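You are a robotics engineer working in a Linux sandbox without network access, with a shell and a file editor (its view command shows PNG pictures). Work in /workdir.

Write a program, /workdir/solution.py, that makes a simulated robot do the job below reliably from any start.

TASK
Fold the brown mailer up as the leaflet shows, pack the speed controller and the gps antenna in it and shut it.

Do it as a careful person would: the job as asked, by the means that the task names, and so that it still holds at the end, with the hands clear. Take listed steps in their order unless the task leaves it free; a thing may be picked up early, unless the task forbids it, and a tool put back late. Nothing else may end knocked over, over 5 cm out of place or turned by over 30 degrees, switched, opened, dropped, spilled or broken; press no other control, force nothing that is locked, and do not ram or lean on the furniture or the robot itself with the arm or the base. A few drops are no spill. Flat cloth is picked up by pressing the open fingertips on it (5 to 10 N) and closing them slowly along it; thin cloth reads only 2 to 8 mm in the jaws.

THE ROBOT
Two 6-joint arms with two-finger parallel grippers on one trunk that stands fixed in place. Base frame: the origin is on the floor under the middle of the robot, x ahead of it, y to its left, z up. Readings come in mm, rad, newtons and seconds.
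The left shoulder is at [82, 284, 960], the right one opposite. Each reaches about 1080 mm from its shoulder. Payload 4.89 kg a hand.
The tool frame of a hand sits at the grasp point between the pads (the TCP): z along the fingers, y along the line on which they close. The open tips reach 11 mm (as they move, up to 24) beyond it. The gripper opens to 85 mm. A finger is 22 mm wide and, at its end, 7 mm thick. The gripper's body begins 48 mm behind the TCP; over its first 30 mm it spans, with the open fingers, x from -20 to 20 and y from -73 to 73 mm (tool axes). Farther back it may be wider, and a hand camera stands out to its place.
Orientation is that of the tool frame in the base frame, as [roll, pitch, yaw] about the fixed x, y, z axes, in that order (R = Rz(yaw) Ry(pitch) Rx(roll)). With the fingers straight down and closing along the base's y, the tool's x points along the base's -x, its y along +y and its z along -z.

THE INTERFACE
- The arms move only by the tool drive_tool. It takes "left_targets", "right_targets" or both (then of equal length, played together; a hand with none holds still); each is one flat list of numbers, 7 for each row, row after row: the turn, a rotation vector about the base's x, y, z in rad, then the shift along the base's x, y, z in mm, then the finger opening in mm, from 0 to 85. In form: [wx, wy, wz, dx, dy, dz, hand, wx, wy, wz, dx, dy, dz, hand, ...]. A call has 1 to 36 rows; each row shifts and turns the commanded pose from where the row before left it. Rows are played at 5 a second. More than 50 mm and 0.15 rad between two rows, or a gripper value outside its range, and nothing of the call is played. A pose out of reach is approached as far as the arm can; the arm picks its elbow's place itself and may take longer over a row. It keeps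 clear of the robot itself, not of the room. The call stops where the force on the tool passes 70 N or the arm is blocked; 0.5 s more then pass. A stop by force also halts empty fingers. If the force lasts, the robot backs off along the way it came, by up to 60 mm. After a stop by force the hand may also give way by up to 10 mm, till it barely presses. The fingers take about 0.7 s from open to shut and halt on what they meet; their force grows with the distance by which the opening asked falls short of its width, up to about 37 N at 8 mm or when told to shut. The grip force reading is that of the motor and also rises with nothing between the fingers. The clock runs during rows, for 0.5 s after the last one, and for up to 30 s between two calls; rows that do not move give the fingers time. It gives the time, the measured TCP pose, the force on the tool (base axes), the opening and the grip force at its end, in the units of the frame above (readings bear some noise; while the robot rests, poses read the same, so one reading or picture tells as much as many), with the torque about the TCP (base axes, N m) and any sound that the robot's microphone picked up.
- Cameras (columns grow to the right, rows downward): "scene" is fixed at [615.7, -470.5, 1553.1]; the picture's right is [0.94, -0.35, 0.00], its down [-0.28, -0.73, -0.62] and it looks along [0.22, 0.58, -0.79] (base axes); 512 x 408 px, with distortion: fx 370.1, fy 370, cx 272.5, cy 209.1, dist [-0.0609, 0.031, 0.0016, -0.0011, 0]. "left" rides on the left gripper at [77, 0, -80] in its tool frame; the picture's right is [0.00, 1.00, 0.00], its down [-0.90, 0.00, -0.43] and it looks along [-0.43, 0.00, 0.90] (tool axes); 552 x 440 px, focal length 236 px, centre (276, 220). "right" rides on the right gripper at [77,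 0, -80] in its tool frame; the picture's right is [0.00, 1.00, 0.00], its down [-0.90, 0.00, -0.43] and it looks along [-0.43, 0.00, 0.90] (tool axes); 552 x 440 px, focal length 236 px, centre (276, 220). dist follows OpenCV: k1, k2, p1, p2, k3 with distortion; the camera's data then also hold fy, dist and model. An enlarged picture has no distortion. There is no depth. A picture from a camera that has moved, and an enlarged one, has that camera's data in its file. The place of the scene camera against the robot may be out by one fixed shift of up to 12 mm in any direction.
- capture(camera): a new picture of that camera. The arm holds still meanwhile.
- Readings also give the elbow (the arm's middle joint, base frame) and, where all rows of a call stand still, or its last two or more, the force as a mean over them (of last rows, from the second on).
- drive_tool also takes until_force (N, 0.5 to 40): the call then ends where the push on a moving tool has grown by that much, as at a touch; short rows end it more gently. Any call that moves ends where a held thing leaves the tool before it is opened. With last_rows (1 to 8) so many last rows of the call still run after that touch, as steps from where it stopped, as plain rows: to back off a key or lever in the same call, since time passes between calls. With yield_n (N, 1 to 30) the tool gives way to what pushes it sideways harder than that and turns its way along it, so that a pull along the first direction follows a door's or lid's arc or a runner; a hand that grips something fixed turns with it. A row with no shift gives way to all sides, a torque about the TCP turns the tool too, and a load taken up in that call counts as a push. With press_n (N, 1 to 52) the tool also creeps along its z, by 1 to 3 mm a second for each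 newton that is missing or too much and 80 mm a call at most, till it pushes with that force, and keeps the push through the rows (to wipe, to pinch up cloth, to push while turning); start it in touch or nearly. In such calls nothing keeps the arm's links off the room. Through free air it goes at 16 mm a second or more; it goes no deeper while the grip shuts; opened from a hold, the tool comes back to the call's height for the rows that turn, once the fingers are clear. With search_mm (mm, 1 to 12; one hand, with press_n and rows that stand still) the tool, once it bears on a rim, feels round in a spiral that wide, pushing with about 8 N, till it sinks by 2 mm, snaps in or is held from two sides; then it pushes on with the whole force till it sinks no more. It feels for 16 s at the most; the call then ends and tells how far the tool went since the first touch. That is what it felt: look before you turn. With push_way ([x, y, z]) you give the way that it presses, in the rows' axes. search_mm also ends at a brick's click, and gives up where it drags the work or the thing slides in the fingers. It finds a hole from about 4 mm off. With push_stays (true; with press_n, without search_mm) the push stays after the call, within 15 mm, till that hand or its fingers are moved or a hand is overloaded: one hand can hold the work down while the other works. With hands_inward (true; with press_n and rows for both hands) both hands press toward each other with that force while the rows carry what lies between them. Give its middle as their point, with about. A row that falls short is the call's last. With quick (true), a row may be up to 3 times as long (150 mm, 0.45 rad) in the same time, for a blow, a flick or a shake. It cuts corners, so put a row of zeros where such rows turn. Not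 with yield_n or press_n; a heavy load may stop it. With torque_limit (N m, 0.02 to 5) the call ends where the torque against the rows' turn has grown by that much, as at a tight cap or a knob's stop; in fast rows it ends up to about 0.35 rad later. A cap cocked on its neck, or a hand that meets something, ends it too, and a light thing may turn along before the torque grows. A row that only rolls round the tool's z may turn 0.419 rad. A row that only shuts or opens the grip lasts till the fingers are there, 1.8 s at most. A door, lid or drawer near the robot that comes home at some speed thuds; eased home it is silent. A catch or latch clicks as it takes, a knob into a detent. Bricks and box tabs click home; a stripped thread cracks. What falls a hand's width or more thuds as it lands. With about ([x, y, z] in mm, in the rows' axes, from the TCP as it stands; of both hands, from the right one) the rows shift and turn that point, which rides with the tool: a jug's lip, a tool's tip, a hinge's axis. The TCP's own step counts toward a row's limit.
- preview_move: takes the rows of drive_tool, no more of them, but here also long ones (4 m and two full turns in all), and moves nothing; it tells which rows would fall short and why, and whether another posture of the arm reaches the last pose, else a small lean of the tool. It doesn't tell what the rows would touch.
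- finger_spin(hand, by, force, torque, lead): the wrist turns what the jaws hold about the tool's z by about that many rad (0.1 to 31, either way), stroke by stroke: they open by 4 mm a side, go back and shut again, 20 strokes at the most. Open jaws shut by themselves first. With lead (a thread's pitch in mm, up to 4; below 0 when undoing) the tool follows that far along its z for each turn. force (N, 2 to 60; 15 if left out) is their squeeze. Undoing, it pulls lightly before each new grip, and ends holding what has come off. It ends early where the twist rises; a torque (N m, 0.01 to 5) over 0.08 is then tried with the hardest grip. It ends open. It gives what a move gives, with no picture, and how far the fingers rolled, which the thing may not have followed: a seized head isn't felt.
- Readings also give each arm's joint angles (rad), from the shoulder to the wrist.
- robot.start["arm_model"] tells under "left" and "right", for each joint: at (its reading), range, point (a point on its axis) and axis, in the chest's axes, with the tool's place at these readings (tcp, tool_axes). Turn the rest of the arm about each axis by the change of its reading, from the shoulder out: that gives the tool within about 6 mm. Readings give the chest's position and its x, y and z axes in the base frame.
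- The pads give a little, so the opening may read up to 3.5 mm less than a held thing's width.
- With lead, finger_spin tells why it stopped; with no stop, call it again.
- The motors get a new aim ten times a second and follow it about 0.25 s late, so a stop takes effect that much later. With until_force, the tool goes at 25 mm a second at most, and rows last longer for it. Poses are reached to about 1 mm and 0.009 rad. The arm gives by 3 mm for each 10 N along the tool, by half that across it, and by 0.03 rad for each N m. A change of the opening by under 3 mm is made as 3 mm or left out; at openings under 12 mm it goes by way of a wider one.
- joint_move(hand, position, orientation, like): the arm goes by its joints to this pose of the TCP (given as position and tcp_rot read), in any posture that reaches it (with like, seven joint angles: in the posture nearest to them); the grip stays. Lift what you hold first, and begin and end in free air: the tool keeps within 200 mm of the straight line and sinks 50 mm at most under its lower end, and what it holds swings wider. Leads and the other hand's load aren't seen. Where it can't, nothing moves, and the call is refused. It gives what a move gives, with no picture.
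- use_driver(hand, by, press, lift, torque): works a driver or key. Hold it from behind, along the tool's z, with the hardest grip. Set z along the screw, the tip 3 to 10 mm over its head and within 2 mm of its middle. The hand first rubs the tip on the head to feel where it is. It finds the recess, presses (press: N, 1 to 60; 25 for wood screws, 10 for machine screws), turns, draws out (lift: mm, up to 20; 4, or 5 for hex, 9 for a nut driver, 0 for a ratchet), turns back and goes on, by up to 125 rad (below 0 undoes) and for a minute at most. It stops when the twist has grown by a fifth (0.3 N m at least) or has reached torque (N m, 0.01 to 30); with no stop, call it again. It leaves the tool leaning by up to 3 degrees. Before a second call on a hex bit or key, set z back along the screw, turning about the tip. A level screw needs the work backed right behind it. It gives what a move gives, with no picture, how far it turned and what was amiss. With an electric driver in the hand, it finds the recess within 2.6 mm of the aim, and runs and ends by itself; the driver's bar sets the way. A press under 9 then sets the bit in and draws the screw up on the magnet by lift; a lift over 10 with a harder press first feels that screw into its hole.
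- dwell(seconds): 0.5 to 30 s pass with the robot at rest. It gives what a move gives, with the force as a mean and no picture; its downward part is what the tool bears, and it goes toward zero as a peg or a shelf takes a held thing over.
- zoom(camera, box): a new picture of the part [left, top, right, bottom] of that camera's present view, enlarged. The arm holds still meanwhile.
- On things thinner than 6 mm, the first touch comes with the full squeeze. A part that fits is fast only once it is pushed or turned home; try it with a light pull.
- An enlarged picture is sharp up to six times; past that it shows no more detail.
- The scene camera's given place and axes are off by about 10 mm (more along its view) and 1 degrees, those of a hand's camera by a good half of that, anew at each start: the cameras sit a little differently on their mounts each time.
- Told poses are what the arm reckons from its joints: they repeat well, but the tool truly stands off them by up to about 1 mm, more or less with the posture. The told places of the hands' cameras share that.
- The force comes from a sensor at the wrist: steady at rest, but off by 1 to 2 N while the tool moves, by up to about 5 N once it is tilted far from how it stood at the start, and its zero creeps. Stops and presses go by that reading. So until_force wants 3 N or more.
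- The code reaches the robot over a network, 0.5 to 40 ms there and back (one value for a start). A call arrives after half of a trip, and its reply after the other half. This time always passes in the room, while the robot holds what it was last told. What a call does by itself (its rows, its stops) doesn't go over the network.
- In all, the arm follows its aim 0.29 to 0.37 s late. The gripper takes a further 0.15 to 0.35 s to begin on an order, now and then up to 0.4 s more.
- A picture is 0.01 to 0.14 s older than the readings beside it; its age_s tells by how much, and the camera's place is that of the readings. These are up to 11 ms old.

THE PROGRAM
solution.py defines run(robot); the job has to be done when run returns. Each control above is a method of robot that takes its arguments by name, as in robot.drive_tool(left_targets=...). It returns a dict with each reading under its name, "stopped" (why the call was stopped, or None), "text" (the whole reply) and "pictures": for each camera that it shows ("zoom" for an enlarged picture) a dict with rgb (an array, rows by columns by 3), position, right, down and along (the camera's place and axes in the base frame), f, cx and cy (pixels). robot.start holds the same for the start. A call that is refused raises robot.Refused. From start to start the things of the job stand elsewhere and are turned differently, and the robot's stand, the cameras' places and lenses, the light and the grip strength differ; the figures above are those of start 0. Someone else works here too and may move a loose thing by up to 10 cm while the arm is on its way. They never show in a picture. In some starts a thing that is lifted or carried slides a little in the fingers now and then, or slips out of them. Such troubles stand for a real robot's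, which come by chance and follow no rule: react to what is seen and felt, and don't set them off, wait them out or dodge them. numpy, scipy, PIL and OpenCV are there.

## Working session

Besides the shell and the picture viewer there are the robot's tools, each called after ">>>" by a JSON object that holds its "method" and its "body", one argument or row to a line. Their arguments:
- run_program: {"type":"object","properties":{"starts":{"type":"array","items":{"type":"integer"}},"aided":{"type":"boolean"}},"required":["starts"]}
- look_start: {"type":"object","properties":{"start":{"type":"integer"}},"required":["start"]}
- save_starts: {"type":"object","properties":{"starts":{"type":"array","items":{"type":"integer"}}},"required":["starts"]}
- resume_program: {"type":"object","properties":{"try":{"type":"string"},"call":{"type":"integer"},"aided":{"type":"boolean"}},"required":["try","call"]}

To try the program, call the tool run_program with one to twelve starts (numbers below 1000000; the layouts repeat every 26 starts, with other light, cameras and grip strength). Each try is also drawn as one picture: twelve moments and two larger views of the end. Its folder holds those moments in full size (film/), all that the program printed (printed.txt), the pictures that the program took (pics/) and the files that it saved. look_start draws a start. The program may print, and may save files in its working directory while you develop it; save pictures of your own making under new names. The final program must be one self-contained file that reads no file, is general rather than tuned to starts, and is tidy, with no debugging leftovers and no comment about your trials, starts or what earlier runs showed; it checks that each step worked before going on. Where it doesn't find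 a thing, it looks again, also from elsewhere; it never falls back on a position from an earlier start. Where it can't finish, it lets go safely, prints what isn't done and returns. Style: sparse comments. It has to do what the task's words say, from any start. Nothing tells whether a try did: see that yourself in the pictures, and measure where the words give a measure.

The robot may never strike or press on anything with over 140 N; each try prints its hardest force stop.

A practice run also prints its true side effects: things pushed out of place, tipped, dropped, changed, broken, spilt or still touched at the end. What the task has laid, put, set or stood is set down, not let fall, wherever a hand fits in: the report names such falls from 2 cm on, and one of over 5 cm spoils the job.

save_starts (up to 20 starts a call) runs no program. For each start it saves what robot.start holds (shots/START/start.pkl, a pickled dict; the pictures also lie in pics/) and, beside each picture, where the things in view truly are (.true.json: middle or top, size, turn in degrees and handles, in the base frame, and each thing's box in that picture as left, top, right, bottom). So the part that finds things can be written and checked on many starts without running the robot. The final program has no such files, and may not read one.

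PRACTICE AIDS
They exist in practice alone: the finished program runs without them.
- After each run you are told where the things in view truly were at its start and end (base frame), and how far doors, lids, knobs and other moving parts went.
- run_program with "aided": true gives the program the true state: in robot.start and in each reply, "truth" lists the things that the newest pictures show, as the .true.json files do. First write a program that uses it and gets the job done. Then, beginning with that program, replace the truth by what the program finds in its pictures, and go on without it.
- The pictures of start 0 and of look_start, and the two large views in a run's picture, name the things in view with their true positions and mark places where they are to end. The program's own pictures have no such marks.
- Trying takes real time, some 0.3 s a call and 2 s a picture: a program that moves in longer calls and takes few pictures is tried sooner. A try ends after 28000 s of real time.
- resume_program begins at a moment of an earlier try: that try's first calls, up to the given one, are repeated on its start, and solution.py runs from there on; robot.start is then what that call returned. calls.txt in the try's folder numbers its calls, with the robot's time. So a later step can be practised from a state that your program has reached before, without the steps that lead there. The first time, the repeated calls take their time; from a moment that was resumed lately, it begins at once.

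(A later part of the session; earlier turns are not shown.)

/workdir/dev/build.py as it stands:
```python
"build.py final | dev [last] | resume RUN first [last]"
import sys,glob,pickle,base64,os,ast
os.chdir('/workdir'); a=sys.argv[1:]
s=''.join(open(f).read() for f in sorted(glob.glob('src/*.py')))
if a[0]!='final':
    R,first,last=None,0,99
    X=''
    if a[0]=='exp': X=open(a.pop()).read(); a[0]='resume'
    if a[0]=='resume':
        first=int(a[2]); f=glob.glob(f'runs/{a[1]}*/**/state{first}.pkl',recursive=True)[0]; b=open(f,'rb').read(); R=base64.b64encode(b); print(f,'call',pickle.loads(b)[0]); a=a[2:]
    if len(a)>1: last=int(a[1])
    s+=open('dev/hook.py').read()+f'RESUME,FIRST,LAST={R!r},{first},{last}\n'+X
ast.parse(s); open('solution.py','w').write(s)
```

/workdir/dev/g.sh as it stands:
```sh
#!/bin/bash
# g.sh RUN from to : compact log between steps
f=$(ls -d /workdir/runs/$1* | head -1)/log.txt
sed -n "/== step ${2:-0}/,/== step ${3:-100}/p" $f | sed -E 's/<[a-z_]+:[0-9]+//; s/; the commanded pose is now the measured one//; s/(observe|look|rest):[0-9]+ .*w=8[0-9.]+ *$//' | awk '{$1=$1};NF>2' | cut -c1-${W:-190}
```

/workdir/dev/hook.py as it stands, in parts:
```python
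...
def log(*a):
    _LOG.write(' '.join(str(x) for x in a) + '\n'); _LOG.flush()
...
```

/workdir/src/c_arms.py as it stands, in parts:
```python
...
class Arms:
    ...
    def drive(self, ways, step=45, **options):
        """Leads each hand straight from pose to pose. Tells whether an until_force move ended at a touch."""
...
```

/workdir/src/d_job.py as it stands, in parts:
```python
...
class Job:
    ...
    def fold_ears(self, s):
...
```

>>> {"method": "run_program", "body": {
  "starts": [13,14,17,18,19,20],
  "aided": true
}}

```text
start 13: the program ran to its end; ended at 484 s after 225 calls; force stops 0; side effects: none; picture: runs/052_start13/film.png
truly, at the start (base frame, mm): brown mailer middle [801.0, 82.0, 741.0], turned -167.0 degrees; speed controller middle [741.0, 268.0, 748.0], turned -101.0 degrees; brown mailer inside top [802.0, 78.0, 743.0], turned -167.0 degrees; gps antenna middle [831.0, -288.0, 748.0], turned -159.0 degrees; brown mailer right lid wing middle [745.0, -96.0, 741.0], turned to 0.0 degrees (shut 90.0, open 0.0); brown mailer right front ear middle [684.0, 137.0, 741.0], turned to -0.0 degrees (shut 90.0, open 0.0); brown mailer right back ear middle [719.0, -19.0, 741.0], turned to 0.0 degrees (shut 90.0, open 0.0); brown mailer right inner wall middle [628.0, 42.0, 741.0], turned to -0.0 degrees (shut 90.0, open 0.0); brown mailer tuck flap middle [853.0, -149.0, 741.0], turned to -0.0 degrees (shut 90.0, open 0.0); brown mailer right wall top middle [659.0, 49.0, 741.0], turned to -0.0 degrees (shut 90.0, open 0.0); brown mailer lid middle [837.0, -75.0, 741.0], turned to -0.0 degrees (shut 90.0, open 0.0); brown mailer right outer wall middle [691.0, 57.0, 741.0], turned to -0.0 degrees (shut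 90.0, open 0.0); brown mailer front wall middle [783.0, 160.0, 741.0], turned to 0.0 degrees (shut 90.0, open 0.0); brown mailer back wall middle [819.0, 3.0, 741.0], turned to -0.0 degrees (shut 90.0, open 0.0); brown mailer left lid wing middle [928.0, -54.0, 741.0], turned to 0.0 degrees (shut 90.0, open 0.0); brown mailer left front ear middle [883.0, 182.0, 741.0], turned to -0.0 degrees (shut 90.0, open 0.0)
truly, at the end (base frame, mm): brown mailer lid middle [711.0, 0.0, 798.0], turned to 91.4 degrees (shut 90.0, open 0.0); brown mailer right wall top middle [708.0, 80.0, 801.0], turned to 82.4 degrees (shut 90.0, open 0.0); brown mailer left wall top middle [715.0, -80.0, 801.0], turned to 82.6 degrees (shut 90.0, open 0.0); brown mailer front wall middle [763.0, 3.0, 771.0], turned to 89.1 degrees (shut 90.0, open 0.0); brown mailer tuck flap middle [760.0, 2.0, 770.0], turned to 88.2 degrees (shut 90.0, open 0.0); brown mailer right lid wing middle [707.0, 72.0, 777.0], turned to 89.0 degrees (shut 90.0, open 0.0); brown mailer left lid wing middle [714.0, -72.0, 777.0], turned to 89.0 degrees (shut 90.0, open 0.0); brown mailer right inner wall middle [708.0, 76.0, 773.0], turned to 96.9 degrees (shut 90.0, open 0.0); brown mailer left inner wall middle [715.0, -76.0, 773.0], turned to 96.7 degrees (shut 90.0, open 0.0); brown mailer back wall middle [661.0, -2.0, 771.0], turned to 91.3 degrees (shut 90.0, open 0.0); brown mailer right outer wall middle [708.0, 84.0, 771.0], turned to 89.6 degrees (shut 90.0, open 0.0); brown mailer left outer wall middle [716.0, -83.0, 771.0], turned to 89.6 degrees (shut 90.0, open 0.0); leaflet middle [1144.0, 0.0, 873.0], turned -90.0 degrees
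truly, parts that move: brown mailer right lid wing turns from 90 (shut) to 0 (open) degrees: 0 at the start, 0 to 89.1 on the way, 89 at the end; brown mailer right front ear turns from 90 (shut) to 0 (open) degrees: -0 at the start, -0 to 90 on the way, 89.4 at the end; brown mailer right back ear turns from 90 (shut) to 0 (open) degrees: 0 at the start, 0 to 90 on the way, 89.5 at the end; brown mailer right inner wall turns from 90 (shut) to 0 (open) degrees: -0 at the start, -0 to 109.7 on the way, 96.9 at the end; brown mailer tuck flap turns from 90 (shut) to 0 (open) degrees: -0 at the start, -0 to 88.2 on the way, 88.2 at the end; brown mailer right wall top turns from 90 (shut) to 0 (open) degrees: -0 at the start, -0 to 99.2 on the way, 82.4 at the end; brown mailer lid turns from 90 (shut) to 0 (open) degrees: -0 at the start, -1.4 to 91.4 on the way, 91.4 at the end; brown mailer right outer wall turns from 90 (shut) to 0 (open) degrees: -0 at the start, -1.8 to 90.4 on the way, 89.6 at the end
The mailer is packed and shut.

start 14: the program ran to its end; ended at 528 s after 244 calls; force stops 0; side effects: none; picture: runs/052_start14/film.png
truly, at the start (base frame, mm): brown mailer middle [786.0, -77.0, 741.0], turned 21.0 degrees; speed controller middle [822.0, 272.0, 748.0], turned -46.0 degrees; brown mailer inside top [784.0, -73.0, 743.0], turned 21.0 degrees; gps antenna middle [844.0, -242.0, 748.0], turned -162.0 degrees; brown mailer left front ear middle [720.0, -188.0, 741.0], turned to -0.0 degrees (shut 90.0, open 0.0); brown mailer left inner wall middle [620.0, -142.0, 741.0], turned to -0.0 degrees (shut 90.0, open 0.0); brown mailer left wall top middle [650.0, -130.0, 741.0], turned to -0.0 degrees (shut 90.0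, open 0.0); brown mailer tuck flap middle [700.0, 143.0, 741.0], turned to -0.0 degrees (shut 90.0, open 0.0); brown mailer left outer wall middle [681.0, -118.0, 741.0], turned to -0.0 degrees (shut 90.0, open 0.0); brown mailer left lid wing middle [640.0, 39.0, 741.0], turned to 0.0 degrees (shut 90.0, open 0.0); brown mailer lid middle [727.0, 73.0, 741.0], turned to -0.0 degrees (shut 90.0, open 0.0); brown mailer front wall middle [815.0, -152.0, 741.0], turned to 0.0 degrees (shut 90.0, open 0.0); brown mailer left back ear middle [661.0, -40.0, 741.0], turned to 0.0 degrees (shut 90.0, open 0.0); brown mailer right lid wing middle [814.0, 107.0, 741.0], turned to 0.0 degrees (shut 90.0, open 0.0); brown mailer back wall middle [756.0, -1.0, 741.0], turned to -0.0 degrees (shut 90.0, open 0.0); brown mailer right back ear middle [852.0, 35.0, 741.0], turned to 0.0 degrees (shut 90.0, open 0.0)
truly, at the end (base frame, mm): brown mailer middle [710.0, 1.0, 741.0], turned 91.0 degrees; brown mailer lid middle [710.0, 1.0, 798.0], turned to 91.4 degrees (shut 90.0, open 0.0); brown mailer left wall top middle [712.0, -79.0, 801.0], turned to 82.0 degrees (shut 90.0, open 0.0); brown mailer right wall top middle [708.0, 81.0, 801.0], turned to 83.4 degrees (shut 90.0, open 0.0); brown mailer front wall middle [762.0, 2.0, 771.0], turned to 89.2 degrees (shut 90.0, open 0.0); brown mailer tuck flap middle [759.0, 2.0, 770.0], turned to 88.1 degrees (shut 90.0, open 0.0); brown mailer left lid wing middle [711.0, -72.0, 777.0], turned to 89.0 degrees (shut 90.0, open 0.0); brown mailer right lid wing middle [708.0, 73.0, 777.0], turned to 89.0 degrees (shut 90.0, open 0.0); brown mailer left inner wall middle [712.0, -76.0, 773.0], turned to 97.2 degrees (shut 90.0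, open 0.0); brown mailer right inner wall middle [709.0, 77.0, 773.0], turned to 95.9 degrees (shut 90.0, open 0.0); brown mailer back wall middle [659.0, 0.0, 771.0], turned to 91.2 degrees (shut 90.0, open 0.0); brown mailer left outer wall middle [712.0, -83.0, 771.0], turned to 89.6 degrees (shut 90.0, open 0.0); brown mailer right outer wall middle [708.0, 84.0, 771.0], turned to 89.6 degrees (shut 90.0, open 0.0); leaflet middle [1133.0, 92.0, 873.0], turned -99.0 degrees
truly, parts that move: brown mailer left front ear turns from 90 (shut) to 0 (open) degrees: -0 at the start, -0 to 90 on the way, 89.4 at the end; brown mailer left inner wall turns from 90 (shut) to 0 (open) degrees: -0 at the start, -0 to 111 on the way, 97.2 at the end; brown mailer left wall top turns from 90 (shut) to 0 (open) degrees: -0 at the start, -0.1 to 99.2 on the way, 82 at the end; brown mailer tuck flap turns from 90 (shut) to 0 (open) degrees: -0 at the start, -0 to 88.1 on the way, 88.1 at the end; brown mailer left outer wall turns from 90 (shut) to 0 (open) degrees: -0 at the start, -0.5 to 90.4 on the way, 89.6 at the end; brown mailer left lid wing turns from 90 (shut) to 0 (open) degrees: 0 at the start, -1.3 to 89 on the way, 89 at the end; brown mailer lid turns from 90 (shut) to 0 (open) degrees: -0 at the start, -1.4 to 91.4 on the way, 91.4 at the end; brown mailer front wall turns from 90 (shut) to 0 (open) degrees: 0 at the start, -1.2 to 118.2 on the way, 89.2 at the end
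The mailer is packed and shut.

start 17: the program ran to its end; ended at 454 s after 211 calls; force stops 0; side effects: none; picture: runs/052_start17/film.png
truly, at the start (base frame, mm): brown mailer middle [720.0, 5.0, 741.0], turned -112.0 degrees; speed controller middle [732.0, 328.0, 748.0], turned 131.0 degrees; brown mailer inside top [723.0, 4.0, 743.0], turned -112.0 degrees; gps antenna middle [804.0, -259.0, 748.0], turned -72.0 degrees; brown mailer right inner wall middle [654.0, -160.0, 741.0], turned to -0.0 degrees (shut 90.0, open 0.0); brown mailer right wall top middle [666.0, -130.0, 741.0], turned to -0.0 degrees (shut 90.0, open 0.0); brown mailer right front ear middle [608.0, -61.0, 741.0], turned to -0.0 degrees (shut 90.0, open 0.0); brown mailer right outer wall middle [678.0, -100.0, 741.0], turned to -0.0 degrees (shut 90.0, open 0.0); brown mailer right back ear middle [756.0, -119.0, 741.0], turned to 0.0 degrees (shut 90.0, open 0.0); brown mailer front wall middle [645.0, 35.0, 741.0], turned to 0.0 degrees (shut 90.0, open 0.0); brown mailer right lid wing middle [835.0, -141.0, 741.0], turned to 0.0 degrees (shut 90.0, open 0.0); brown mailer back wall middle [795.0, -25.0, 741.0], turned to -0.0 degrees (shut 90.0, open 0.0); brown mailer left front ear middle [683.0, 130.0, 741.0], turned to -0.0 degrees (shut 90.0, open 0.0); brown mailer lid middle [869.0, -54.0, 741.0], turned to -0.0 degrees (shut 90.0, open 0.0); brown mailer left outer wall middle [761.0, 110.0, 741.0], turned to -0.0 degrees (shut 90.0, open 0.0); brown mailer left inner wall middle [785.0, 171.0, 741.0], turned to -0.0 degrees (shut 90.0, open 0.0)
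truly, at the end (base frame, mm): brown mailer middle [714.0, -1.0, 741.0], turned 93.0 degrees; brown mailer lid middle [714.0, -1.0, 798.0], turned to 91.4 degrees (shut 90.0, open 0.0); brown mailer right wall top middle [710.0, 79.0, 801.0], turned to 82.2 degrees (shut 90.0, open 0.0); brown mailer left wall top middle [718.0, -81.0, 801.0], turned to 81.5 degrees (shut 90.0, open 0.0); brown mailer front wall middle [766.0, 2.0, 771.0], turned to 89.1 degrees (shut 90.0, open 0.0); brown mailer tuck flap middle [763.0, 2.0, 770.0], turned to 88.2 degrees (shut 90.0, open 0.0); brown mailer right lid wing middle [709.0, 72.0, 777.0], turned to 89.0 degrees (shut 90.0, open 0.0); brown mailer left lid wing middle [717.0, -73.0, 777.0], turned to 89.0 degrees (shut 90.0, open 0.0); brown mailer left inner wall middle [718.0, -77.0, 773.0], turned to 97.7 degrees (shut 90.0, open 0.0); brown mailer right inner wall middle [710.0, 76.0, 773.0], turned to 97.0 degrees (shut 90.0, open 0.0); brown mailer back wall middle [663.0, -3.0, 771.0], turned to 91.3 degrees (shut 90.0, open 0.0); brown mailer right outer wall middle [710.0, 83.0, 771.0], turned to 89.6 degrees (shut 90.0, open 0.0); brown mailer left outer wall middle [718.0, -84.0, 771.0], turned to 89.6 degrees (shut 90.0, open 0.0); leaflet middle [1134.0, 24.0, 873.0], turned -97.0 degrees
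truly, parts that move: brown mailer right inner wall turns from 90 (shut) to 0 (open) degrees: -0 at the start, -0.3 to 110.3 on the way, 97 at the end; brown mailer right wall top turns from 90 (shut) to 0 (open) degrees: -0 at the start, -0.2 to 99.3 on the way, 82.2 at the end; brown mailer right front ear turns from 90 (shut) to 0 (open) degrees: -0 at the start, -0 to 90 on the way, 89.4 at the end; brown mailer right outer wall turns from 90 (shut) to 0 (open) degrees: -0 at the start, -1.8 to 90.4 on the way, 89.6 at the end; brown mailer right back ear turns from 90 (shut) to 0 (open) degrees: 0 at the start, 0 to 90 on the way, 89.5 at the end; brown mailer front wall turns from 90 (shut) to 0 (open) degrees: 0 at the start, -1.3 to 117.9 on the way, 89.1 at the end; brown mailer right lid wing turns from 90 (shut) to 0 (open) degrees: 0 at the start, 0 to 89.1 on the way, 89 at the end; brown mailer back wall turns from 90 (shut) to 0 (open) degrees: -0 at the start, -0.1 to 123.3 on the way, 91.3 at the end
The mailer is packed and shut.

start 18: the program ran to its end; ended at 437 s after 203 calls; force stops 0; side effects: none; picture: runs/052_start18/film.png
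truly, at the start (base frame, mm): brown mailer middle [760.0, -36.0, 741.0], turned -111.0 degrees; speed controller middle [659.0, 339.0, 748.0], turned 134.0 degrees; brown mailer inside top [764.0, -38.0, 743.0], turned -111.0 degrees; gps antenna middle [655.0, -370.0, 748.0], turned 37.0 degrees; brown mailer left front ear middle [722.0, 88.0, 741.0], turned to -0.0 degrees (shut 90.0, open 0.0); brown mailer right front ear middle [649.0, -104.0, 741.0], turned to -0.0 degrees (shut 90.0, open 0.0); brown mailer front wall middle [685.0, -8.0, 741.0], turned to 0.0 degrees (shut 90.0, open 0.0); brown mailer right inner wall middle [697.0, -203.0, 741.0], turned to -0.0 degrees (shut 90.0, open 0.0); brown mailer right wall top middle [709.0, -173.0, 741.0], turned to -0.0 degrees (shut 90.0, open 0.0); brown mailer right outer wall middle [720.0, -142.0, 741.0], turned to -0.0 degrees (shut 90.0, open 0.0); brown mailer left wall top middle [811.0, 100.0, 741.0], turned to -0.0 degrees (shut 90.0, open 0.0); brown mailer left outer wall middle [800.0, 70.0, 741.0], turned to -0.0 degrees (shut 90.0, open 0.0); brown mailer left inner wall middle [823.0, 130.0, 741.0], turned to -0.0 degrees (shut 90.0, open 0.0); brown mailer right back ear middle [798.0, -160.0, 741.0], turned to 0.0 degrees (shut 90.0, open 0.0); brown mailer left back ear middle [871.0, 32.0, 741.0], turned to 0.0 degrees (shut 90.0, open 0.0); brown mailer back wall middle [836.0, -65.0, 741.0], turned to -0.0 degrees (shut 90.0, open 0.0)
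truly, at the end (base frame, mm): brown mailer middle [708.0, -3.0, 741.0], turned 91.0 degrees; brown mailer lid middle [707.0, -3.0, 798.0], turned to 91.2 degrees (shut 90.0, open 0.0); brown mailer left wall top middle [710.0, -83.0, 801.0], turned to 83.7 degrees (shut 90.0, open 0.0); brown mailer right wall top middle [706.0, 78.0, 801.0], turned to 83.5 degrees (shut 90.0, open 0.0); brown mailer front wall middle [760.0, -1.0, 771.0], turned to 89.2 degrees (shut 90.0, open 0.0); brown mailer tuck flap middle [757.0, -2.0, 770.0], turned to 88.3 degrees (shut 90.0, open 0.0); brown mailer left lid wing middle [708.0, -75.0, 777.0], turned to 89.0 degrees (shut 90.0, open 0.0); brown mailer right lid wing middle [705.0, 70.0, 777.0], turned to 89.0 degrees (shut 90.0, open 0.0); brown mailer left inner wall middle [710.0, -79.0, 773.0], turned to 95.6 degrees (shut 90.0, open 0.0); brown mailer right inner wall middle [706.0, 74.0, 773.0], turned to 95.7 degrees (shut 90.0, open 0.0); brown mailer back wall middle [657.0, -4.0, 771.0], turned to 91.2 degrees (shut 90.0, open 0.0); brown mailer left outer wall middle [710.0, -86.0, 771.0], turned to 89.6 degrees (shut 90.0, open 0.0); brown mailer right outer wall middle [706.0, 81.0, 771.0], turned to 89.6 degrees (shut 90.0, open 0.0); leaflet middle [1134.0, -16.0, 873.0], turned -98.0 degrees
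truly, parts that move: brown mailer left front ear turns from 90 (shut) to 0 (open) degrees: -0 at the start, -0 to 89.5 on the way, 89.4 at the end; brown mailer right front ear turns from 90 (shut) to 0 (open) degrees: -0 at the start, -0 to 90 on the way, 89.4 at the end; brown mailer front wall turns from 90 (shut) to 0 (open) degrees: 0 at the start, -0.9 to 118.6 on the way, 89.2 at the end; brown mailer right inner wall turns from 90 (shut) to 0 (open) degrees: -0 at the start, -0.1 to 99.4 on the way, 95.7 at the end; brown mailer right wall top turns from 90 (shut) to 0 (open) degrees: -0 at the start, -0.1 to 99 on the way, 83.5 at the end; brown mailer right outer wall turns from 90 (shut) to 0 (open) degrees: -0 at the start, -1.5 to 90.4 on the way, 89.6 at the end; brown mailer left wall top turns from 90 (shut) to 0 (open) degrees: -0 at the start, -0.3 to 98.8 on the way, 83.7 at the end; brown mailer left outer wall turns from 90 (shut) to 0 (open) degrees: -0 at the start, -0.5 to 90 on the way, 89.6 at the end
The mailer is packed and shut.

start 19: the program ran to its end; ended at 250 s after 114 calls; force stops 0; side effects: rp mailer front is still touched; picture: runs/052_start19/film.png
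truly, at the start (base frame, mm): brown mailer middle [796.0, 93.0, 741.0], turned -137.0 degrees; speed controller middle [833.0, 398.0, 748.0], turned 149.0 degrees; brown mailer inside top [799.0, 90.0, 743.0], turned -137.0 degrees; gps antenna middle [774.0, -212.0, 748.0], turned -74.0 degrees; brown mailer right inner wall middle [665.0, -28.0, 741.0], turned to -0.0 degrees (shut 90.0, open 0.0); brown mailer left front ear middle [817.0, 221.0, 741.0], turned to -0.0 degrees (shut 90.0, open 0.0); brown mailer right wall top middle [689.0, -6.0, 741.0], turned to -0.0 degrees (shut 90.0, open 0.0); brown mailer front wall middle [741.0, 152.0, 741.0], turned to 0.0 degrees (shut 90.0, open 0.0); brown mailer right back ear middle [775.0, -35.0, 741.0], turned to 0.0 degrees (shut 90.0, open 0.0); brown mailer right outer wall middle [713.0, 16.0, 741.0], turned to -0.0 degrees (shut 90.0, open 0.0); brown mailer right lid wing middle [836.0, -89.0, 741.0], turned to 0.0 degrees (shut 90.0, open 0.0); brown mailer right front ear middle [667.0, 82.0, 741.0], turned to -0.0 degrees (shut 90.0, open 0.0); brown mailer left outer wall middle [879.0, 170.0, 741.0], turned to -0.0 degrees (shut 90.0, open 0.0); brown mailer left wall top middle [903.0, 192.0, 741.0], turned to -0.0 degrees (shut 90.0, open 0.0); brown mailer left inner wall middle [926.0, 214.0, 741.0], turned to -0.0 degrees (shut 90.0, open 0.0)
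truly, at the end (base frame, mm): brown mailer middle [667.0, -91.0, 804.0], turned 65.0 degrees; speed controller middle [833.0, 398.0, 748.0], turned 149.0 degrees; brown mailer inside top [666.0, -91.0, 800.0], turned 65.0 degrees; gps antenna middle [717.0, -420.0, 748.0], turned -88.0 degrees; brown mailer front wall middle [631.0, -80.0, 856.0], turned to 77.3 degrees (shut 90.0, open 0.0); brown mailer left front ear middle [588.0, -173.0, 845.0], turned to 0.0 degrees (shut 90.0, open 0.0); brown mailer right inner wall middle [646.0, 45.0, 803.0], turned to 1.4 degrees (shut 90.0, open 0.0); brown mailer right wall top middle [677.0, 39.0, 809.0], turned to 55.7 degrees (shut 90.0, open 0.0); brown mailer left outer wall middle [620.0, -193.0, 792.0], turned to -0.5 degrees (shut 90.0, open 0.0); brown mailer right front ear middle [666.0, -5.0, 842.0], turned to 85.6 degrees (shut 90.0, open 0.0); brown mailer right lid wing middle [621.0, 42.0, 740.0], turned to -0.0 degrees (shut 90.0, open 0.0); brown mailer right outer wall middle [691.0, 11.0, 811.0], turned to 47.7 degrees (shut 90.0, open 0.0); brown mailer back wall middle [651.0, -77.0, 747.0], turned to 86.6 degrees (shut 90.0, open 0.0); brown mailer left wall top middle [606.0, -223.0, 788.0], turned to -0.1 degrees (shut 90.0, open 0.0); brown mailer left back ear middle [609.0, -170.0, 737.0], turned to 0.8 degrees (shut 90.0, open 0.0); brown mailer right back ear middle [682.0, -3.0, 778.0], turned to 82.9 degrees (shut 90.0, open 0.0)
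truly, parts that move: brown mailer right inner wall turns from 90 (shut) to 0 (open) degrees: -0 at the start, -0.5 to 7 on the way, 1.4 at the end; brown mailer left front ear turns from 90 (shut) to 0 (open) degrees: -0 at the start, -0 to 0.1 on the way, 0 at the end; brown mailer right wall top turns from 90 (shut) to 0 (open) degrees: -0 at the start, -0.2 to 97.7 on the way, 55.7 at the end; brown mailer front wall turns from 90 (shut) to 0 (open) degrees: 0 at the start, 0 to 117.6 on the way, 77.3 at the end; brown mailer right back ear turns from 90 (shut) to 0 (open) degrees: 0 at the start, 0 to 89.8 on the way, 82.9 at the end; brown mailer right outer wall turns from 90 (shut) to 0 (open) degrees: -0 at the start, -1.4 to 90.4 on the way, 47.7 at the end; brown mailer right lid wing turns from 90 (shut) to 0 (open) degrees: 0 at the start, -0.3 to 0.9 on the way, -0 at the end; brown mailer right front ear turns from 90 (shut) to 0 (open) degrees: -0 at the start, -0 to 89.9 on the way, 85.6 at the end
Stopped: a side wall does not lock. Not done: fold the first side, fold the second side, pack the items, fold the flaps of the lid, shut the lid

start 20: the program ran to its end; ended at 454 s after 214 calls; force stops 0; side effects: none; picture: runs/052_start20/film.png
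truly, at the start (base frame, mm): brown mailer middle [786.0, -25.0, 741.0], turned -119.0 degrees; speed controller middle [903.0, 371.0, 748.0], turned -110.0 degrees; brown mailer inside top [789.0, -27.0, 743.0], turned -119.0 degrees; gps antenna middle [701.0, -323.0, 748.0], turned 174.0 degrees; brown mailer right inner wall middle [699.0, -180.0, 741.0], turned to -0.0 degrees (shut 90.0, open 0.0); brown mailer right wall top middle [714.0, -152.0, 741.0], turned to -0.0 degrees (shut 90.0, open 0.0); brown mailer right front ear middle [666.0, -75.0, 741.0], turned to -0.0 degrees (shut 90.0, open 0.0); brown mailer right outer wall middle [731.0, -123.0, 741.0], turned to -0.0 degrees (shut 90.0, open 0.0); brown mailer right back ear middle [805.0, -153.0, 741.0], turned to 0.0 degrees (shut 90.0, open 0.0); brown mailer front wall middle [715.0, 15.0, 741.0], turned to 0.0 degrees (shut 90.0, open 0.0); brown mailer right lid wing middle [880.0, -185.0, 741.0], turned to 0.0 degrees (shut 90.0, open 0.0); brown mailer back wall middle [857.0, -64.0, 741.0], turned to -0.0 degrees (shut 90.0, open 0.0)
truly, at the end (base frame, mm): brown mailer lid middle [707.0, -1.0, 798.0], turned to 91.4 degrees (shut 90.0, open 0.0); brown mailer left wall top middle [710.0, -82.0, 801.0], turned to 84.0 degrees (shut 90.0, open 0.0); brown mailer right wall top middle [706.0, 79.0, 801.0], turned to 81.9 degrees (shut 90.0, open 0.0); brown mailer front wall middle [760.0, 0.0, 771.0], turned to 89.1 degrees (shut 90.0, open 0.0); brown mailer tuck flap middle [757.0, 0.0, 770.0], turned to 88.2 degrees (shut 90.0, open 0.0); brown mailer left lid wing middle [709.0, -74.0, 777.0], turned to 89.0 degrees (shut 90.0, open 0.0); brown mailer right lid wing middle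 [705.0, 71.0, 777.0], turned to 89.0 degrees (shut 90.0, open 0.0); brown mailer left inner wall middle [710.0, -78.0, 773.0], turned to 95.2 degrees (shut 90.0, open 0.0); brown mailer right inner wall middle [706.0, 75.0, 773.0], turned to 97.3 degrees (shut 90.0, open 0.0); brown mailer back wall middle [657.0, -3.0, 771.0], turned to 91.3 degrees (shut 90.0, open 0.0); brown mailer left outer wall middle [710.0, -85.0, 771.0], turned to 89.6 degrees (shut 90.0, open 0.0); brown mailer right outer wall middle [705.0, 82.0, 771.0], turned to 89.6 degrees (shut 90.0, open 0.0)
truly, parts that move: brown mailer right inner wall turns from 90 (shut) to 0 (open) degrees: -0 at the start, -0.5 to 109 on the way, 97.3 at the end; brown mailer right wall top turns from 90 (shut) to 0 (open) degrees: -0 at the start, -0.4 to 99.1 on the way, 81.9 at the end; brown mailer right front ear turns from 90 (shut) to 0 (open) degrees: -0 at the start, -0 to 90 on the way, 89.4 at the end; brown mailer right outer wall turns from 90 (shut) to 0 (open) degrees: -0 at the start, -1.8 to 90.4 on the way, 89.6 at the end; brown mailer right back ear turns from 90 (shut) to 0 (open) degrees: 0 at the start, 0 to 90 on the way, 89.5 at the end; brown mailer front wall turns from 90 (shut) to 0 (open) degrees: 0 at the start, -0.8 to 118.3 on the way, 89.1 at the end; brown mailer right lid wing turns from 90 (shut) to 0 (open) degrees: 0 at the start, 0 to 89.1 on the way, 89 at the end; brown mailer back wall turns from 90 (shut) to 0 (open) degrees: -0 at the start, -0 to 122.9 on the way, 91.3 at the end
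The mailer is packed and shut.
```

```bash
cd /workdir && python3 dev/sum.py 052
```

```text
052_start13 drags 2 scoops 1 back 2 ears 4 latch 4 picks 4 sets 4 sweeps 3 shuts 0 F 21 press_tabs_home:1012 [] []
052_start14 drags 4 scoops 1 back 2 ears 4 latch 3 picks 5 sets 4 sweeps 3 shuts 0 F 21 press_tabs_home:1012 [] []
052_start17 drags 1 scoops 1 back 2 ears 4 latch 5 picks 3 sets 3 sweeps 3 shuts 0 F 20 press_tabs_home:1012 [] []
052_start18 drags 2 scoops 1 back 2 ears 4 latch 2 picks 3 sets 3 sweeps 3 shuts 0 F 21 press_tabs_home:1012 [] []
052_start19 drags 2 scoops 1 back 1 ears 2 latch 4 picks 1 sets 1 sweeps 0 shuts 0 F 15 raise_front:887 ['fold_ears@76=0.69', 'fold_ears@78=0.68', 'fold_ears@80=0.65', 'fold_ears@82=0.71'] ['FAILED a side wall does not lock']
052_start20 drags 1 scoops 1 back 2 ears 4 latch 3 picks 4 sets 3 sweeps 3 shuts 0 F 20 press_tabs_home:1012 ['shut@208=0.71'] []
```

```bash
cd /workdir && cp -r src src_v4 && W=230 dev/g.sh 052_start19 2 | grep -v '^ *$'; echo; W=230 dev/g.sh 052_start20 3 4
```

```text
== step 2 fold the back wall after call 58 edge 630.5448524738408
[59] 143s raise_back:914 lF=[ 0 -2 1] w=0.0
[60] 144s raise_back:915 lF=[-1 -2 1] w=0.0 M(794 -19 741 y90 t0)
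[61] 146s raise_back:916 lF=[-3 0 14] w=0.0
[62] 150s bring:864 rF=[ 3 -2 5] w=3.2 M(742 -20 793 y89 t90) FW=1 BW=90
[63] 152s bring:864 rF=[-3 0 9] w=3.2 M(714 -19 785 y89 t122) BW=122
[64] 155s bring:864 rF=[1 0 3] w=3.2 M(757 -19 791 y90 t74) FW=17 BW=73
[65] 157s raise_back:920 lF=[ 0 -2 0] w=0.0 M(753 -18 791 y90 t69) FW=21 BW=68
[66] 160s bring:864 rF=[-1 2 5] w=3.2 M(796 -19 741 y90 t0) FW=90 BW=52
[67] 162s bring:864 rF=[0 1 3] w=3.2 M(796 -18 741 y90 t0) FW=118
[68] 164s bring:864 rF=[0 3 3] w=3.2 M(795 -19 741 y90 t0) FW=85
SEE[70] observe:695 1 793.2 -19.9 y89.9 a=0.84 {'front': 83, 'back': 54, 'lid': -1} err [-1.8 -0.9 -0.1]
SEE[70] observe:699 1 793.2 -19.9 y89.9 a=0.84 {'front': 83, 'back': 54, 'lid': -1} err [-1.8 -0.9 -0.1]
== step 3 fold the first side after call 70 edge 630.5448524738408
[71] 171s fold_ears:939 lF=[-2 0 3] w=0.0
[72] 175s fold_ears:940 lF=[-1 -1 2] w=0.0 rfe=86
[73] 176s fold_ears:939 lF=[-1 -1 2] w=0.0
[74] 180s fold_ears:940 lF=[-2 0 3] w=0.0 M(795 -34 744 y91 t2) rbe=68
SEE[76] observe:695 1 793.0 -34.1 y90.3 a=0.69 {('front ear', 1): 85, ('back ear', 1): 85, 'front': 83, 'back': 54, 'lid': -4} err [-2. -0.1 -0.7]
[77] 184s observe:693 lF=[ 0 -1 2] w=85.3 M(796 -34 744 y91 t2)
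SEE[78] observe:695 1 794.3 -34.8 y90.6 a=0.68 {('front ear', 1): 85, ('back ear', 1): 85, 'front': 83, 'back': 53, 'lid': -3} err [-1.7 -0.8 -0.4]
SEE[80] observe:695 1 793.8 -34.1 y89.6 a=0.63 {('front ear', 1): 85, ('back ear', 1): 85, 'front': 85, 'back': 54, 'lid': -4} err [-2.2 -0.1 -1.4]
SEE[80] observe:699 1 793.7 -34.1 y89.5 a=0.65 {('front ear', 1): 85, ('back ear', 1): 85, 'front': 85, 'back': 55, 'lid': -4} err [-2.3 -0.1 -1.5]
SEE[82] observe:695 1 793.9 -34.6 y90.3 a=0.71 {('front ear', 1): 85, ('back ear', 1): 85, 'front': 83, 'back': 53, 'lid': -3} err [-2.1 -0.6 -0.7]
[83] 191s rest:644 lF=[0 0 0] w=85.3 M(796 -34 745 y90 t2) row=2
[84] 196s bring:864 rF=[-2 5 1] w=3.2 M(748 -33 793 y89 t86) BW=86
[85] 197s bring:864 rF=[-2 5 9] w=2.7
[86] 200s roll_side:951 lF=[0 0 0] w=0.0
[87] 204s roll_side:952 lF=[2 0 3] w=0.0 M(741 -31 793 y100 t89) FW=82 row=70 rwt=6 rbe=87 BW=89
[88] 205s bring:864 rF=[0 2 7] w=3.2 M(736 -32 794 y99 t91) FW=86 row=68 rwt=9 riw=3 low=-3 BW=91
[89] 209s roll_side:956 lF=[-3 0 -2] w=62.1 M(749 -38 793 y76 t91) rfe=90 row=90 rwt=90 riw=7 rbe=90 low=-2
[90] 212s roll_side:957 lF=[-1 1 -1] w=16.7 M(750 -40 793 y74 t91) rfe=88 row=81 rwt=79 riw=4
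[91] 214s roll_side:960 lF=[-1 1 -1] w=12.4 rwt=77
[92] 216s roll_side:961 lF=[-5 0 0] w=12.7 M(751 -41 793 y70 t90) rwt=84
[93] 217s roll_side:962 lF=[-5 2 1] w=8.9 M(752 -42 793 y70 t90)
[94] 219s roll_side:965 lF=[-2 0 0] w=19.2 M(752 -42 793 y69 t91) row=86 rwt=77
[95] 220s roll_side:966 lF=[0 1 0] w=18.9 M(751 -41 793 y70 t90) row=87 rwt=70
[96] 221s roll_side:960 lF=[0 1 0] w=9.7 rwt=66 riw=2
[97] 223s roll_side:961 lF=[-5 0 1] w=10.0 M(752 -43 793 y68 t90) row=83 rwt=80
[98] 225s roll_side:962 lF=[-4 0 1] w=7.3 M(752 -42 793 y69 t90) row=81
[99] 227s roll_side:965 lF=[-2 0 -1] w=19.2 row=85
[100] 228s roll_side:966 lF=[0 0 0] w=18.4 M(751 -42 793 y69 t90) rwt=71
[101] 229s roll_side:960 lF=[-2 0 0] w=10.5 rwt=69
[102] 231s roll_side:961 lF=[-6 -1 1] w=10.0 M(752 -42 793 y68 t90) rwt=97
[103] 233s roll_side:962 lF=[-5 0 1] w=5.7 row=80
[104] 235s roll_side:965 lF=[-2 0 0] w=18.1 row=84 rwt=92
[105] 236s roll_side:966 lF=[ 0 0 -1] w=18.1 M(751 -42 793 y69 t90) rwt=79
[106] 238s roll_side:960 lF=[-1 0 0] w=9.7 rwt=75
[107] 240s roll_side:961 lF=[-6 -1 1] w=9.7 M(752 -42 793 y68 t90) row=81 rwt=97 riw=4
[108] 241s roll_side:962 lF=[-4 0 1] w=6.8 M(752 -42 793 y69 t90) row=79
[109] 243s roll_side:965 lF=[-2 0 0] w=18.1 M(752 -42 793 y68 t90) row=81
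[110] 244s roll_side:966 lF=[ 0 0 -1] w=17.6 M(751 -42 793 y69 t90) rwt=84
FAILED a side wall does not lock
[111] 245s let_go:1134 lF=[0 0 0] w=31.6 M(751 -41 793 y69 t90) row=87 rwt=88
[112] 247s let_go:1135 lF=[ 0 -2 0] w=31.6 M(750 -41 793 y69 t90) rfe=86 riw=1
[113] 249s let_go:1134 rF=[-3 5 0] w=17.3 FW=80
[114] 250s let_go:1135 rF=[-3 6 2] w=17.3 M(667 -91 804 y65 t99) FW=77 row=48 rwt=56 rbe=83 BW=87
END 114 249.8

== step 3 fold the first side after call 63 edge 630.5976374996992
[64] 144s fold_ears:939 lF=[-1 0 1] w=0.0
[65] 149s fold_ears:940 lF=[ 0 -1 1] w=0.0 rfe=85
[66] 150s fold_ears:939 lF=[0 0 1] w=0.0
[67] 154s fold_ears:940 lF=[-1 0 0] w=0.0 M(797 -24 741 y91 t0) rbe=79 BW=49
[68] 157s observe:693 lF=[ 0 -1 0] w=85.2 M(797 -24 742 y90 t0)
[69] capture M(797 -24 741 y90 t0)
SEE[69] observe:695 1 795.2 -25.5 y90.5 a=0.90 {('front ear', 1): 85, ('back ear', 1): 85, 'front': 84, 'back': 50, 'lid': 0} err [-1.8 -1.5 0.5]
[70] 159s rest:644 lF=[0 1 0] w=85.2 M(797 -23 742 y90 t0)
[71] 163s bring:864 rF=[1 0 6] w=2.8 M(748 -23 793 y90 t82) FW=88 BW=82
[72] 164s bring:864 rF=[ 2 0 13] w=2.8 M(749 -23 792 y90 t82)
[73] 166s roll_side:951 lF=[0 0 0] w=0.0 FW=90
[74] 170s roll_side:952 lF=[0 2 1] w=0.0 M(748 -23 792 y90 t82) rfe=89 row=86 rwt=5 riw=5 rbe=88
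[75] 171s bring:864 rF=[ 2 -1 12] w=2.8 M(743 -23 793 y90 t88) BW=88
[76] 175s roll_side:956 lF=[-2 0 2] w=56.8 row=90 rwt=99 riw=43
[77] 179s roll_side:957 lF=[0 1 2] w=14.5 M(739 -22 793 y92 t87) rwt=72 riw=103 !! stopped in row 14 (left hand): the held thing left the tool
[78] 180s roll_side:960 lF=[2 4 2] w=10.8 M(738 -22 793 y93 t86) FW=91 riw=108 BW=86
[79] 182s roll_side:961 lF=[-3 4 2] w=10.8 M(744 -23 794 y92 t91) FW=87 BW=90
[80] 184s roll_side:962 lF=[-2 4 2] w=10.0 M(745 -23 794 y92 t91)
[81] 185s roll_side:965 lF=[0 2 2] w=18.0 M(743 -21 794 y92 t91) rwt=76 riw=103
[82] 185s roll_side:966 lF=[0 2 2] w=18.0 M(743 -21 793 y92 t91)
[83] 187s roll_side:960 lF=[0 3 1] w=10.8 M(743 -22 793 y92 t90)
[84] 189s roll_side:961 lF=[-4 4 2] w=10.8 M(744 -23 793 y92 t91) rwt=81 riw=98 !! heard: click
[85] 190s roll_side:962 lF=[-2 5 3] w=10.0 M(744 -23 793 y91 t91)
== step 4 fold the second side after call 85 edge 630.5976374996992
```

```bash
cd /workdir && cat > dev/x5.py <<'E'
def experiment(job):
    arms=job.arms; drive=arms.drive
    def slow(ways,**k):
        if k.get('step')!=25: return drive(ways,**k)
        (h,way),=ways.items()
        for i,p in enumerate(way):
            drive({h:[p]},**k); log('      ',i,'rF',arms.reading['right_wrist_force'],arms.reading['right_ft_torque'],arms.reading['right_finger_force'],{k[:14]:SPY.T[k]['now'] for k in ('right back ear','back wall') if k in SPY.T})
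    arms.drive=slow
    job.fold_ears(1)
E
python3 dev/build.py exp 052_start19 3 dev/x5.py; grep -n "" runs/052_start19/calls.txt | sed -n 70,78p | cut -c1-200
```

```text
runs/052_start19/state3.pkl call 70
70:70 168.0 s capture
71:71 170.8 s drive_tool
72:72 175.0 s drive_tool
73:73 176.3 s drive_tool
74:74 180.3 s drive_tool
75:75 182.7 s drive_tool
76:76 182.7 s capture
77:77 184.1 s drive_tool
78:78 184.2 s capture
```

>>> {"method": "resume_program", "body": {
  "try": "052_start19",
  "call": 70,
  "aided": true
}}

```text
start 19: the program ran to its end; ended at 198 s after 25 calls; force stops 0; side effects: rp mailer front is still touched; picture: runs/053_start19/film.png
truly, at the start (base frame, mm): brown mailer middle [796.0, 93.0, 741.0], turned -137.0 degrees; speed controller middle [833.0, 398.0, 748.0], turned 149.0 degrees; brown mailer inside top [799.0, 90.0, 743.0], turned -137.0 degrees; gps antenna middle [774.0, -212.0, 748.0], turned -74.0 degrees; brown mailer right inner wall middle [665.0, -28.0, 741.0], turned to -0.0 degrees (shut 90.0, open 0.0); brown mailer left front ear middle [817.0, 221.0, 741.0], turned to -0.0 degrees (shut 90.0, open 0.0); brown mailer right wall top middle [689.0, -6.0, 741.0], turned to -0.0 degrees (shut 90.0, open 0.0); brown mailer front wall middle [741.0, 152.0, 741.0], turned to 0.0 degrees (shut 90.0, open 0.0); brown mailer right back ear middle [775.0, -35.0, 741.0], turned to 0.0 degrees (shut 90.0, open 0.0); brown mailer right outer wall middle [713.0, 16.0, 741.0], turned to -0.0 degrees (shut 90.0, open 0.0); brown mailer right lid wing middle [836.0, -89.0, 741.0], turned to 0.0 degrees (shut 90.0, open 0.0); brown mailer right front ear middle [667.0, 82.0, 741.0], turned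 to -0.0 degrees (shut 90.0, open 0.0); brown mailer left outer wall middle [879.0, 170.0, 741.0], turned to -0.0 degrees (shut 90.0, open 0.0); brown mailer left wall top middle [903.0, 192.0, 741.0], turned to -0.0 degrees (shut 90.0, open 0.0); brown mailer left inner wall middle [926.0, 214.0, 741.0], turned to -0.0 degrees (shut 90.0, open 0.0)
truly, at the end (base frame, mm): brown mailer middle [796.0, -42.0, 743.0], turned 90.0 degrees; speed controller middle [833.0, 398.0, 748.0], turned 149.0 degrees; brown mailer inside top [791.0, -42.0, 744.0], turned 90.0 degrees; gps antenna middle [717.0, -420.0, 748.0], turned -88.0 degrees; brown mailer front wall middle [850.0, -42.0, 773.0], turned to 83.5 degrees (shut 90.0, open 0.0); brown mailer left front ear middle [850.0, -144.0, 772.0], turned to 0.1 degrees (shut 90.0, open 0.0); brown mailer left outer wall middle [796.0, -155.0, 743.0], turned to 0.7 degrees (shut 90.0, open 0.0); brown mailer right front ear middle [827.0, 38.0, 774.0], turned to 90.4 degrees (shut 90.0, open 0.0); brown mailer back wall middle [725.0, -43.0, 764.0], turned to 52.2 degrees (shut 90.0, open 0.0); brown mailer left wall top middle [796.0, -188.0, 744.0], turned to -0.0 degrees (shut 90.0, open 0.0); brown mailer left back ear middle [727.0, -145.0, 763.0], turned to 0.1 degrees (shut 90.0, open 0.0); brown mailer right outer wall middle [795.0, 71.0, 743.0], turned to 0.3 degrees (shut 90.0, open 0.0); brown mailer right back ear middle [741.0, 47.0, 776.0], turned to 64.2 degrees (shut 90.0, open 0.0); brown mailer left inner wall middle [797.0, -220.0, 744.0], turned to 0.1 degrees (shut 90.0, open 0.0); brown mailer lid middle [675.0, -43.0, 826.0], turned to -0.3 degrees (shut 90.0, open 0.0); brown mailer right wall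 top middle [795.0, 103.0, 743.0], turned to 1.0 degrees (shut 90.0, open 0.0)
truly, parts that move: brown mailer right inner wall turns from 90 (shut) to 0 (open) degrees: -0 at the start, -0 to 0.2 on the way, 0.2 at the end; brown mailer left front ear turns from 90 (shut) to 0 (open) degrees: -0 at the start, -0 to 0.1 on the way, 0.1 at the end; brown mailer right wall top turns from 90 (shut) to 0 (open) degrees: -0 at the start, -0.2 to 1.4 on the way, 1 at the end; brown mailer front wall turns from 90 (shut) to 0 (open) degrees: 0 at the start, 0 to 117.6 on the way, 83.5 at the end; brown mailer right back ear turns from 90 (shut) to 0 (open) degrees: 0 at the start, -2.4 to 126.4 on the way, 64.2 at the end; brown mailer right outer wall turns from 90 (shut) to 0 (open) degrees: -0 at the start, -1.4 to 3.9 on the way, 0.3 at the end; brown mailer right lid wing turns from 90 (shut) to 0 (open) degrees: 0 at the start, -0.1 to 0.7 on the way, 0.7 at the end; brown mailer right front ear turns from 90 (shut) to 0 (open) degrees: -0 at the start, -0 to 172 on the way, 90.4 at the end
The mailer is packed and shut.
```

```bash
cd /workdir && cut -c1-200 runs/053_start19/log.txt | sed 's/<experiment:[0-9]*//'
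```

```text
== step 99 exp after call 0 edge 630.5448524738408
[1] 170s fold_ears:939  lF=[-2  0  3] w=0.0 M(795 -19 741 y90 t0) FW=85 BW=52 spe[833, 398, 748] gps[717, -420, 748]
[2] 173s fold_ears:940  lF=[-2  0  3] w=0.0 
       0 rF [0.9, 2.0, 3.1] [-0.23, 0.12, 0.04] 9.2 {'right back ear': 0.4, 'back wall': 51.9}
[3] 175s fold_ears:940  lF=[0 0 3] w=0.0 M(793 -20 741 y91 t0) rfe=13
       1 rF [-0.7, 2.9, 3.3] [-0.29, 0.18, 0.24] 9.1 {'right back ear': 0.4, 'back wall': 51.8}
[4] 176s fold_ears:940  lF=[1 0 3] w=0.0 M(792 -21 741 y92 t0) rfe=39
       2 rF [-1.7, 2.5, 3.8] [-0.3, 0.22, 0.34] 9.1 {'right back ear': 0.4, 'back wall': 51.8}
[5] 176s fold_ears:940  lF=[0 1 2] w=0.0  rfe=72
       3 rF [-1.4, 2.0, 4.0] [-0.27, 0.22, 0.33] 9.2 {'right back ear': 0.4, 'back wall': 51.8}
[6] 177s fold_ears:940  lF=[-1  1  1] w=0.0 M(793 -20 741 y91 t0) rfe=102
       4 rF [0.4, 1.6, 4.1] [-0.35, 0.18, 0.19] 8.5 {'right back ear': 0.4, 'back wall': 51.8}
[7] 178s fold_ears:940  lF=[-1  1  3] w=0.0 M(794 -20 741 y91 t0) rfe=130
       5 rF [0.6, 0.3, 3.2] [-0.23, 0.18, 0.15] 8.8 {'right back ear': 0.4, 'back wall': 51.8}
[8] 179s fold_ears:940  lF=[-2  1  3] w=0.0 M(795 -20 741 y90 t0) rfe=157
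       6 rF [1.3, 1.4, 3.0] [-0.29, 0.18, 0.11] 8.4 {'right back ear': 0.4, 'back wall': 51.8}
[9] 180s fold_ears:940  lF=[-4  2  2] w=0.0 M(797 -18 741 y89 t0) rfe=172
       7 rF [3.6, 0.3, 2.8] [-0.26, 0.14, -0.11] 9.1 {'right back ear': 0.4, 'back wall': 51.7}
[10] 181s fold_ears:940  lF=[-1  0  2] w=0.0 M(796 -18 741 y89 t0) rfe=162
       8 rF [1.7, 1.1, 3.0] [-0.26, 0.18, -0.01] 8.6 {'right back ear': 0.4, 'back wall': 51.7}
[11] 182s fold_ears:940  lF=[-1 -1  2] w=0.0 M(795 -19 741 y90 t0) rfe=91
       9 rF [1.2, 1.2, 3.3] [-0.3, 0.23, 0.07] 9.2 {'right back ear': 0.4, 'back wall': 51.7}
[12] 184s fold_ears:939  lF=[-1 -1  2] w=0.0 
[13] 185s fold_ears:940  lF=[-14  15  17] w=0.0 M(801 -33 744 y89 t2) FW=87 row=2 rbe=-2 BW=40
       0 rF [11.2, -7.9, 2.1] [-0.46, -0.24, -0.17] 9.5 {'right back ear': -2.4, 'back wall': 40.0}
[14] 186s fold_ears:940  lF=[-20  15  21] w=0.0 M(807 -37 746 y85 t3) FW=91 rbe=-0 BW=51
       1 rF [13.9, -14.5, 2.8] [-0.4, -0.36, -0.46] 12.5 {'right back ear': -0.2, 'back wall': 51.4}
[15] 187s fold_ears:940  lF=[-2  8 20] w=0.0 M(801 -39 747 y89 t4) FW=87 row=4 rbe=12 BW=85
       2 rF [7.8, -5.6, 5.1] [-0.47, -0.03, -0.04] 9.3 {'right back ear': 12.3, 'back wall': 85.2}
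[16] 188s fold_ears:940  lF=[-5 11 11] w=0.0 M(796 -44 742 y91 t0) row=-1 rbe=24 BW=99
       3 rF [4.9, -7.7, -2.1] [-0.38, 0.04, 0.24] 9.8 {'right back ear': 23.5, 'back wall': 99.0}
[17] 188s fold_ears:940  lF=[0 3 6] w=0.0 M(794 -47 742 y95 t0) rbe=52 BW=93
       4 rF [0.0, -0.9, -0.1] [-0.34, 0.1, 0.36] 11.1 {'right back ear': 52.2, 'back wall': 93.2}
[18] 189s fold_ears:940  lF=[ 1  5 10] w=0.0 M(793 -51 742 y98 t0) rbe=67
       5 rF [0.0, -1.8, -0.8] [-0.35, 0.21, 0.48] 12.1 {'right back ear': 67.3, 'back wall': 92.8}
[19] 190s fold_ears:940  lF=[-3  2  3] w=0.0 M(795 -45 742 y92 t1) FW=84 row=0 rbe=104 BW=72
       6 rF [1.6, -0.2, 0.6] [-0.22, 0.2, 0.31] 9.7 {'right back ear': 103.8, 'back wall': 71.8}
[20] 191s fold_ears:940  lF=[-2  2  4] w=0.0 M(795 -43 743 y92 t1) rbe=126 BW=53
       7 rF [0.9, 0.9, 0.8] [-0.32, 0.22, 0.31] 8.5 {'right back ear': 126.4, 'back wall': 52.9}
[21] 192s fold_ears:940  lF=[-2  1  4] w=0.0 M(795 -43 743 y91 t1) rbe=120
       8 rF [0.6, 1.2, 0.6] [-0.35, 0.18, 0.27] 9.0 {'right back ear': 119.5, 'back wall': 52.8}
[22] 193s fold_ears:940  lF=[-2  0  3] w=0.0 M(795 -42 743 y91 t1) rbe=64
       9 rF [1.1, 2.1, 0.6] [-0.26, 0.2, 0.15] 9.1 {'right back ear': 64.2, 'back wall': 52.2}
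[23] 196s observe:693<fold_ears:942  lF=[-1  0  2] w=85.3 M(795 -42 743 y90 t1)
   SEE[24] observe:695<fold_ears:942 1 793.7 -43.0 y90.3  a=0.86 {('front ear', 1): 85, ('back ear', 1): 85, 'front': 83, 'back': 53, 'lid': -2} err [-1.3 -1.   0.3] 
[25] 198s rest:644<fold_ears:945  lF=[0 0 0] w=85.3 M(796 -42 743 y90 t1)
END 25 197.9
```

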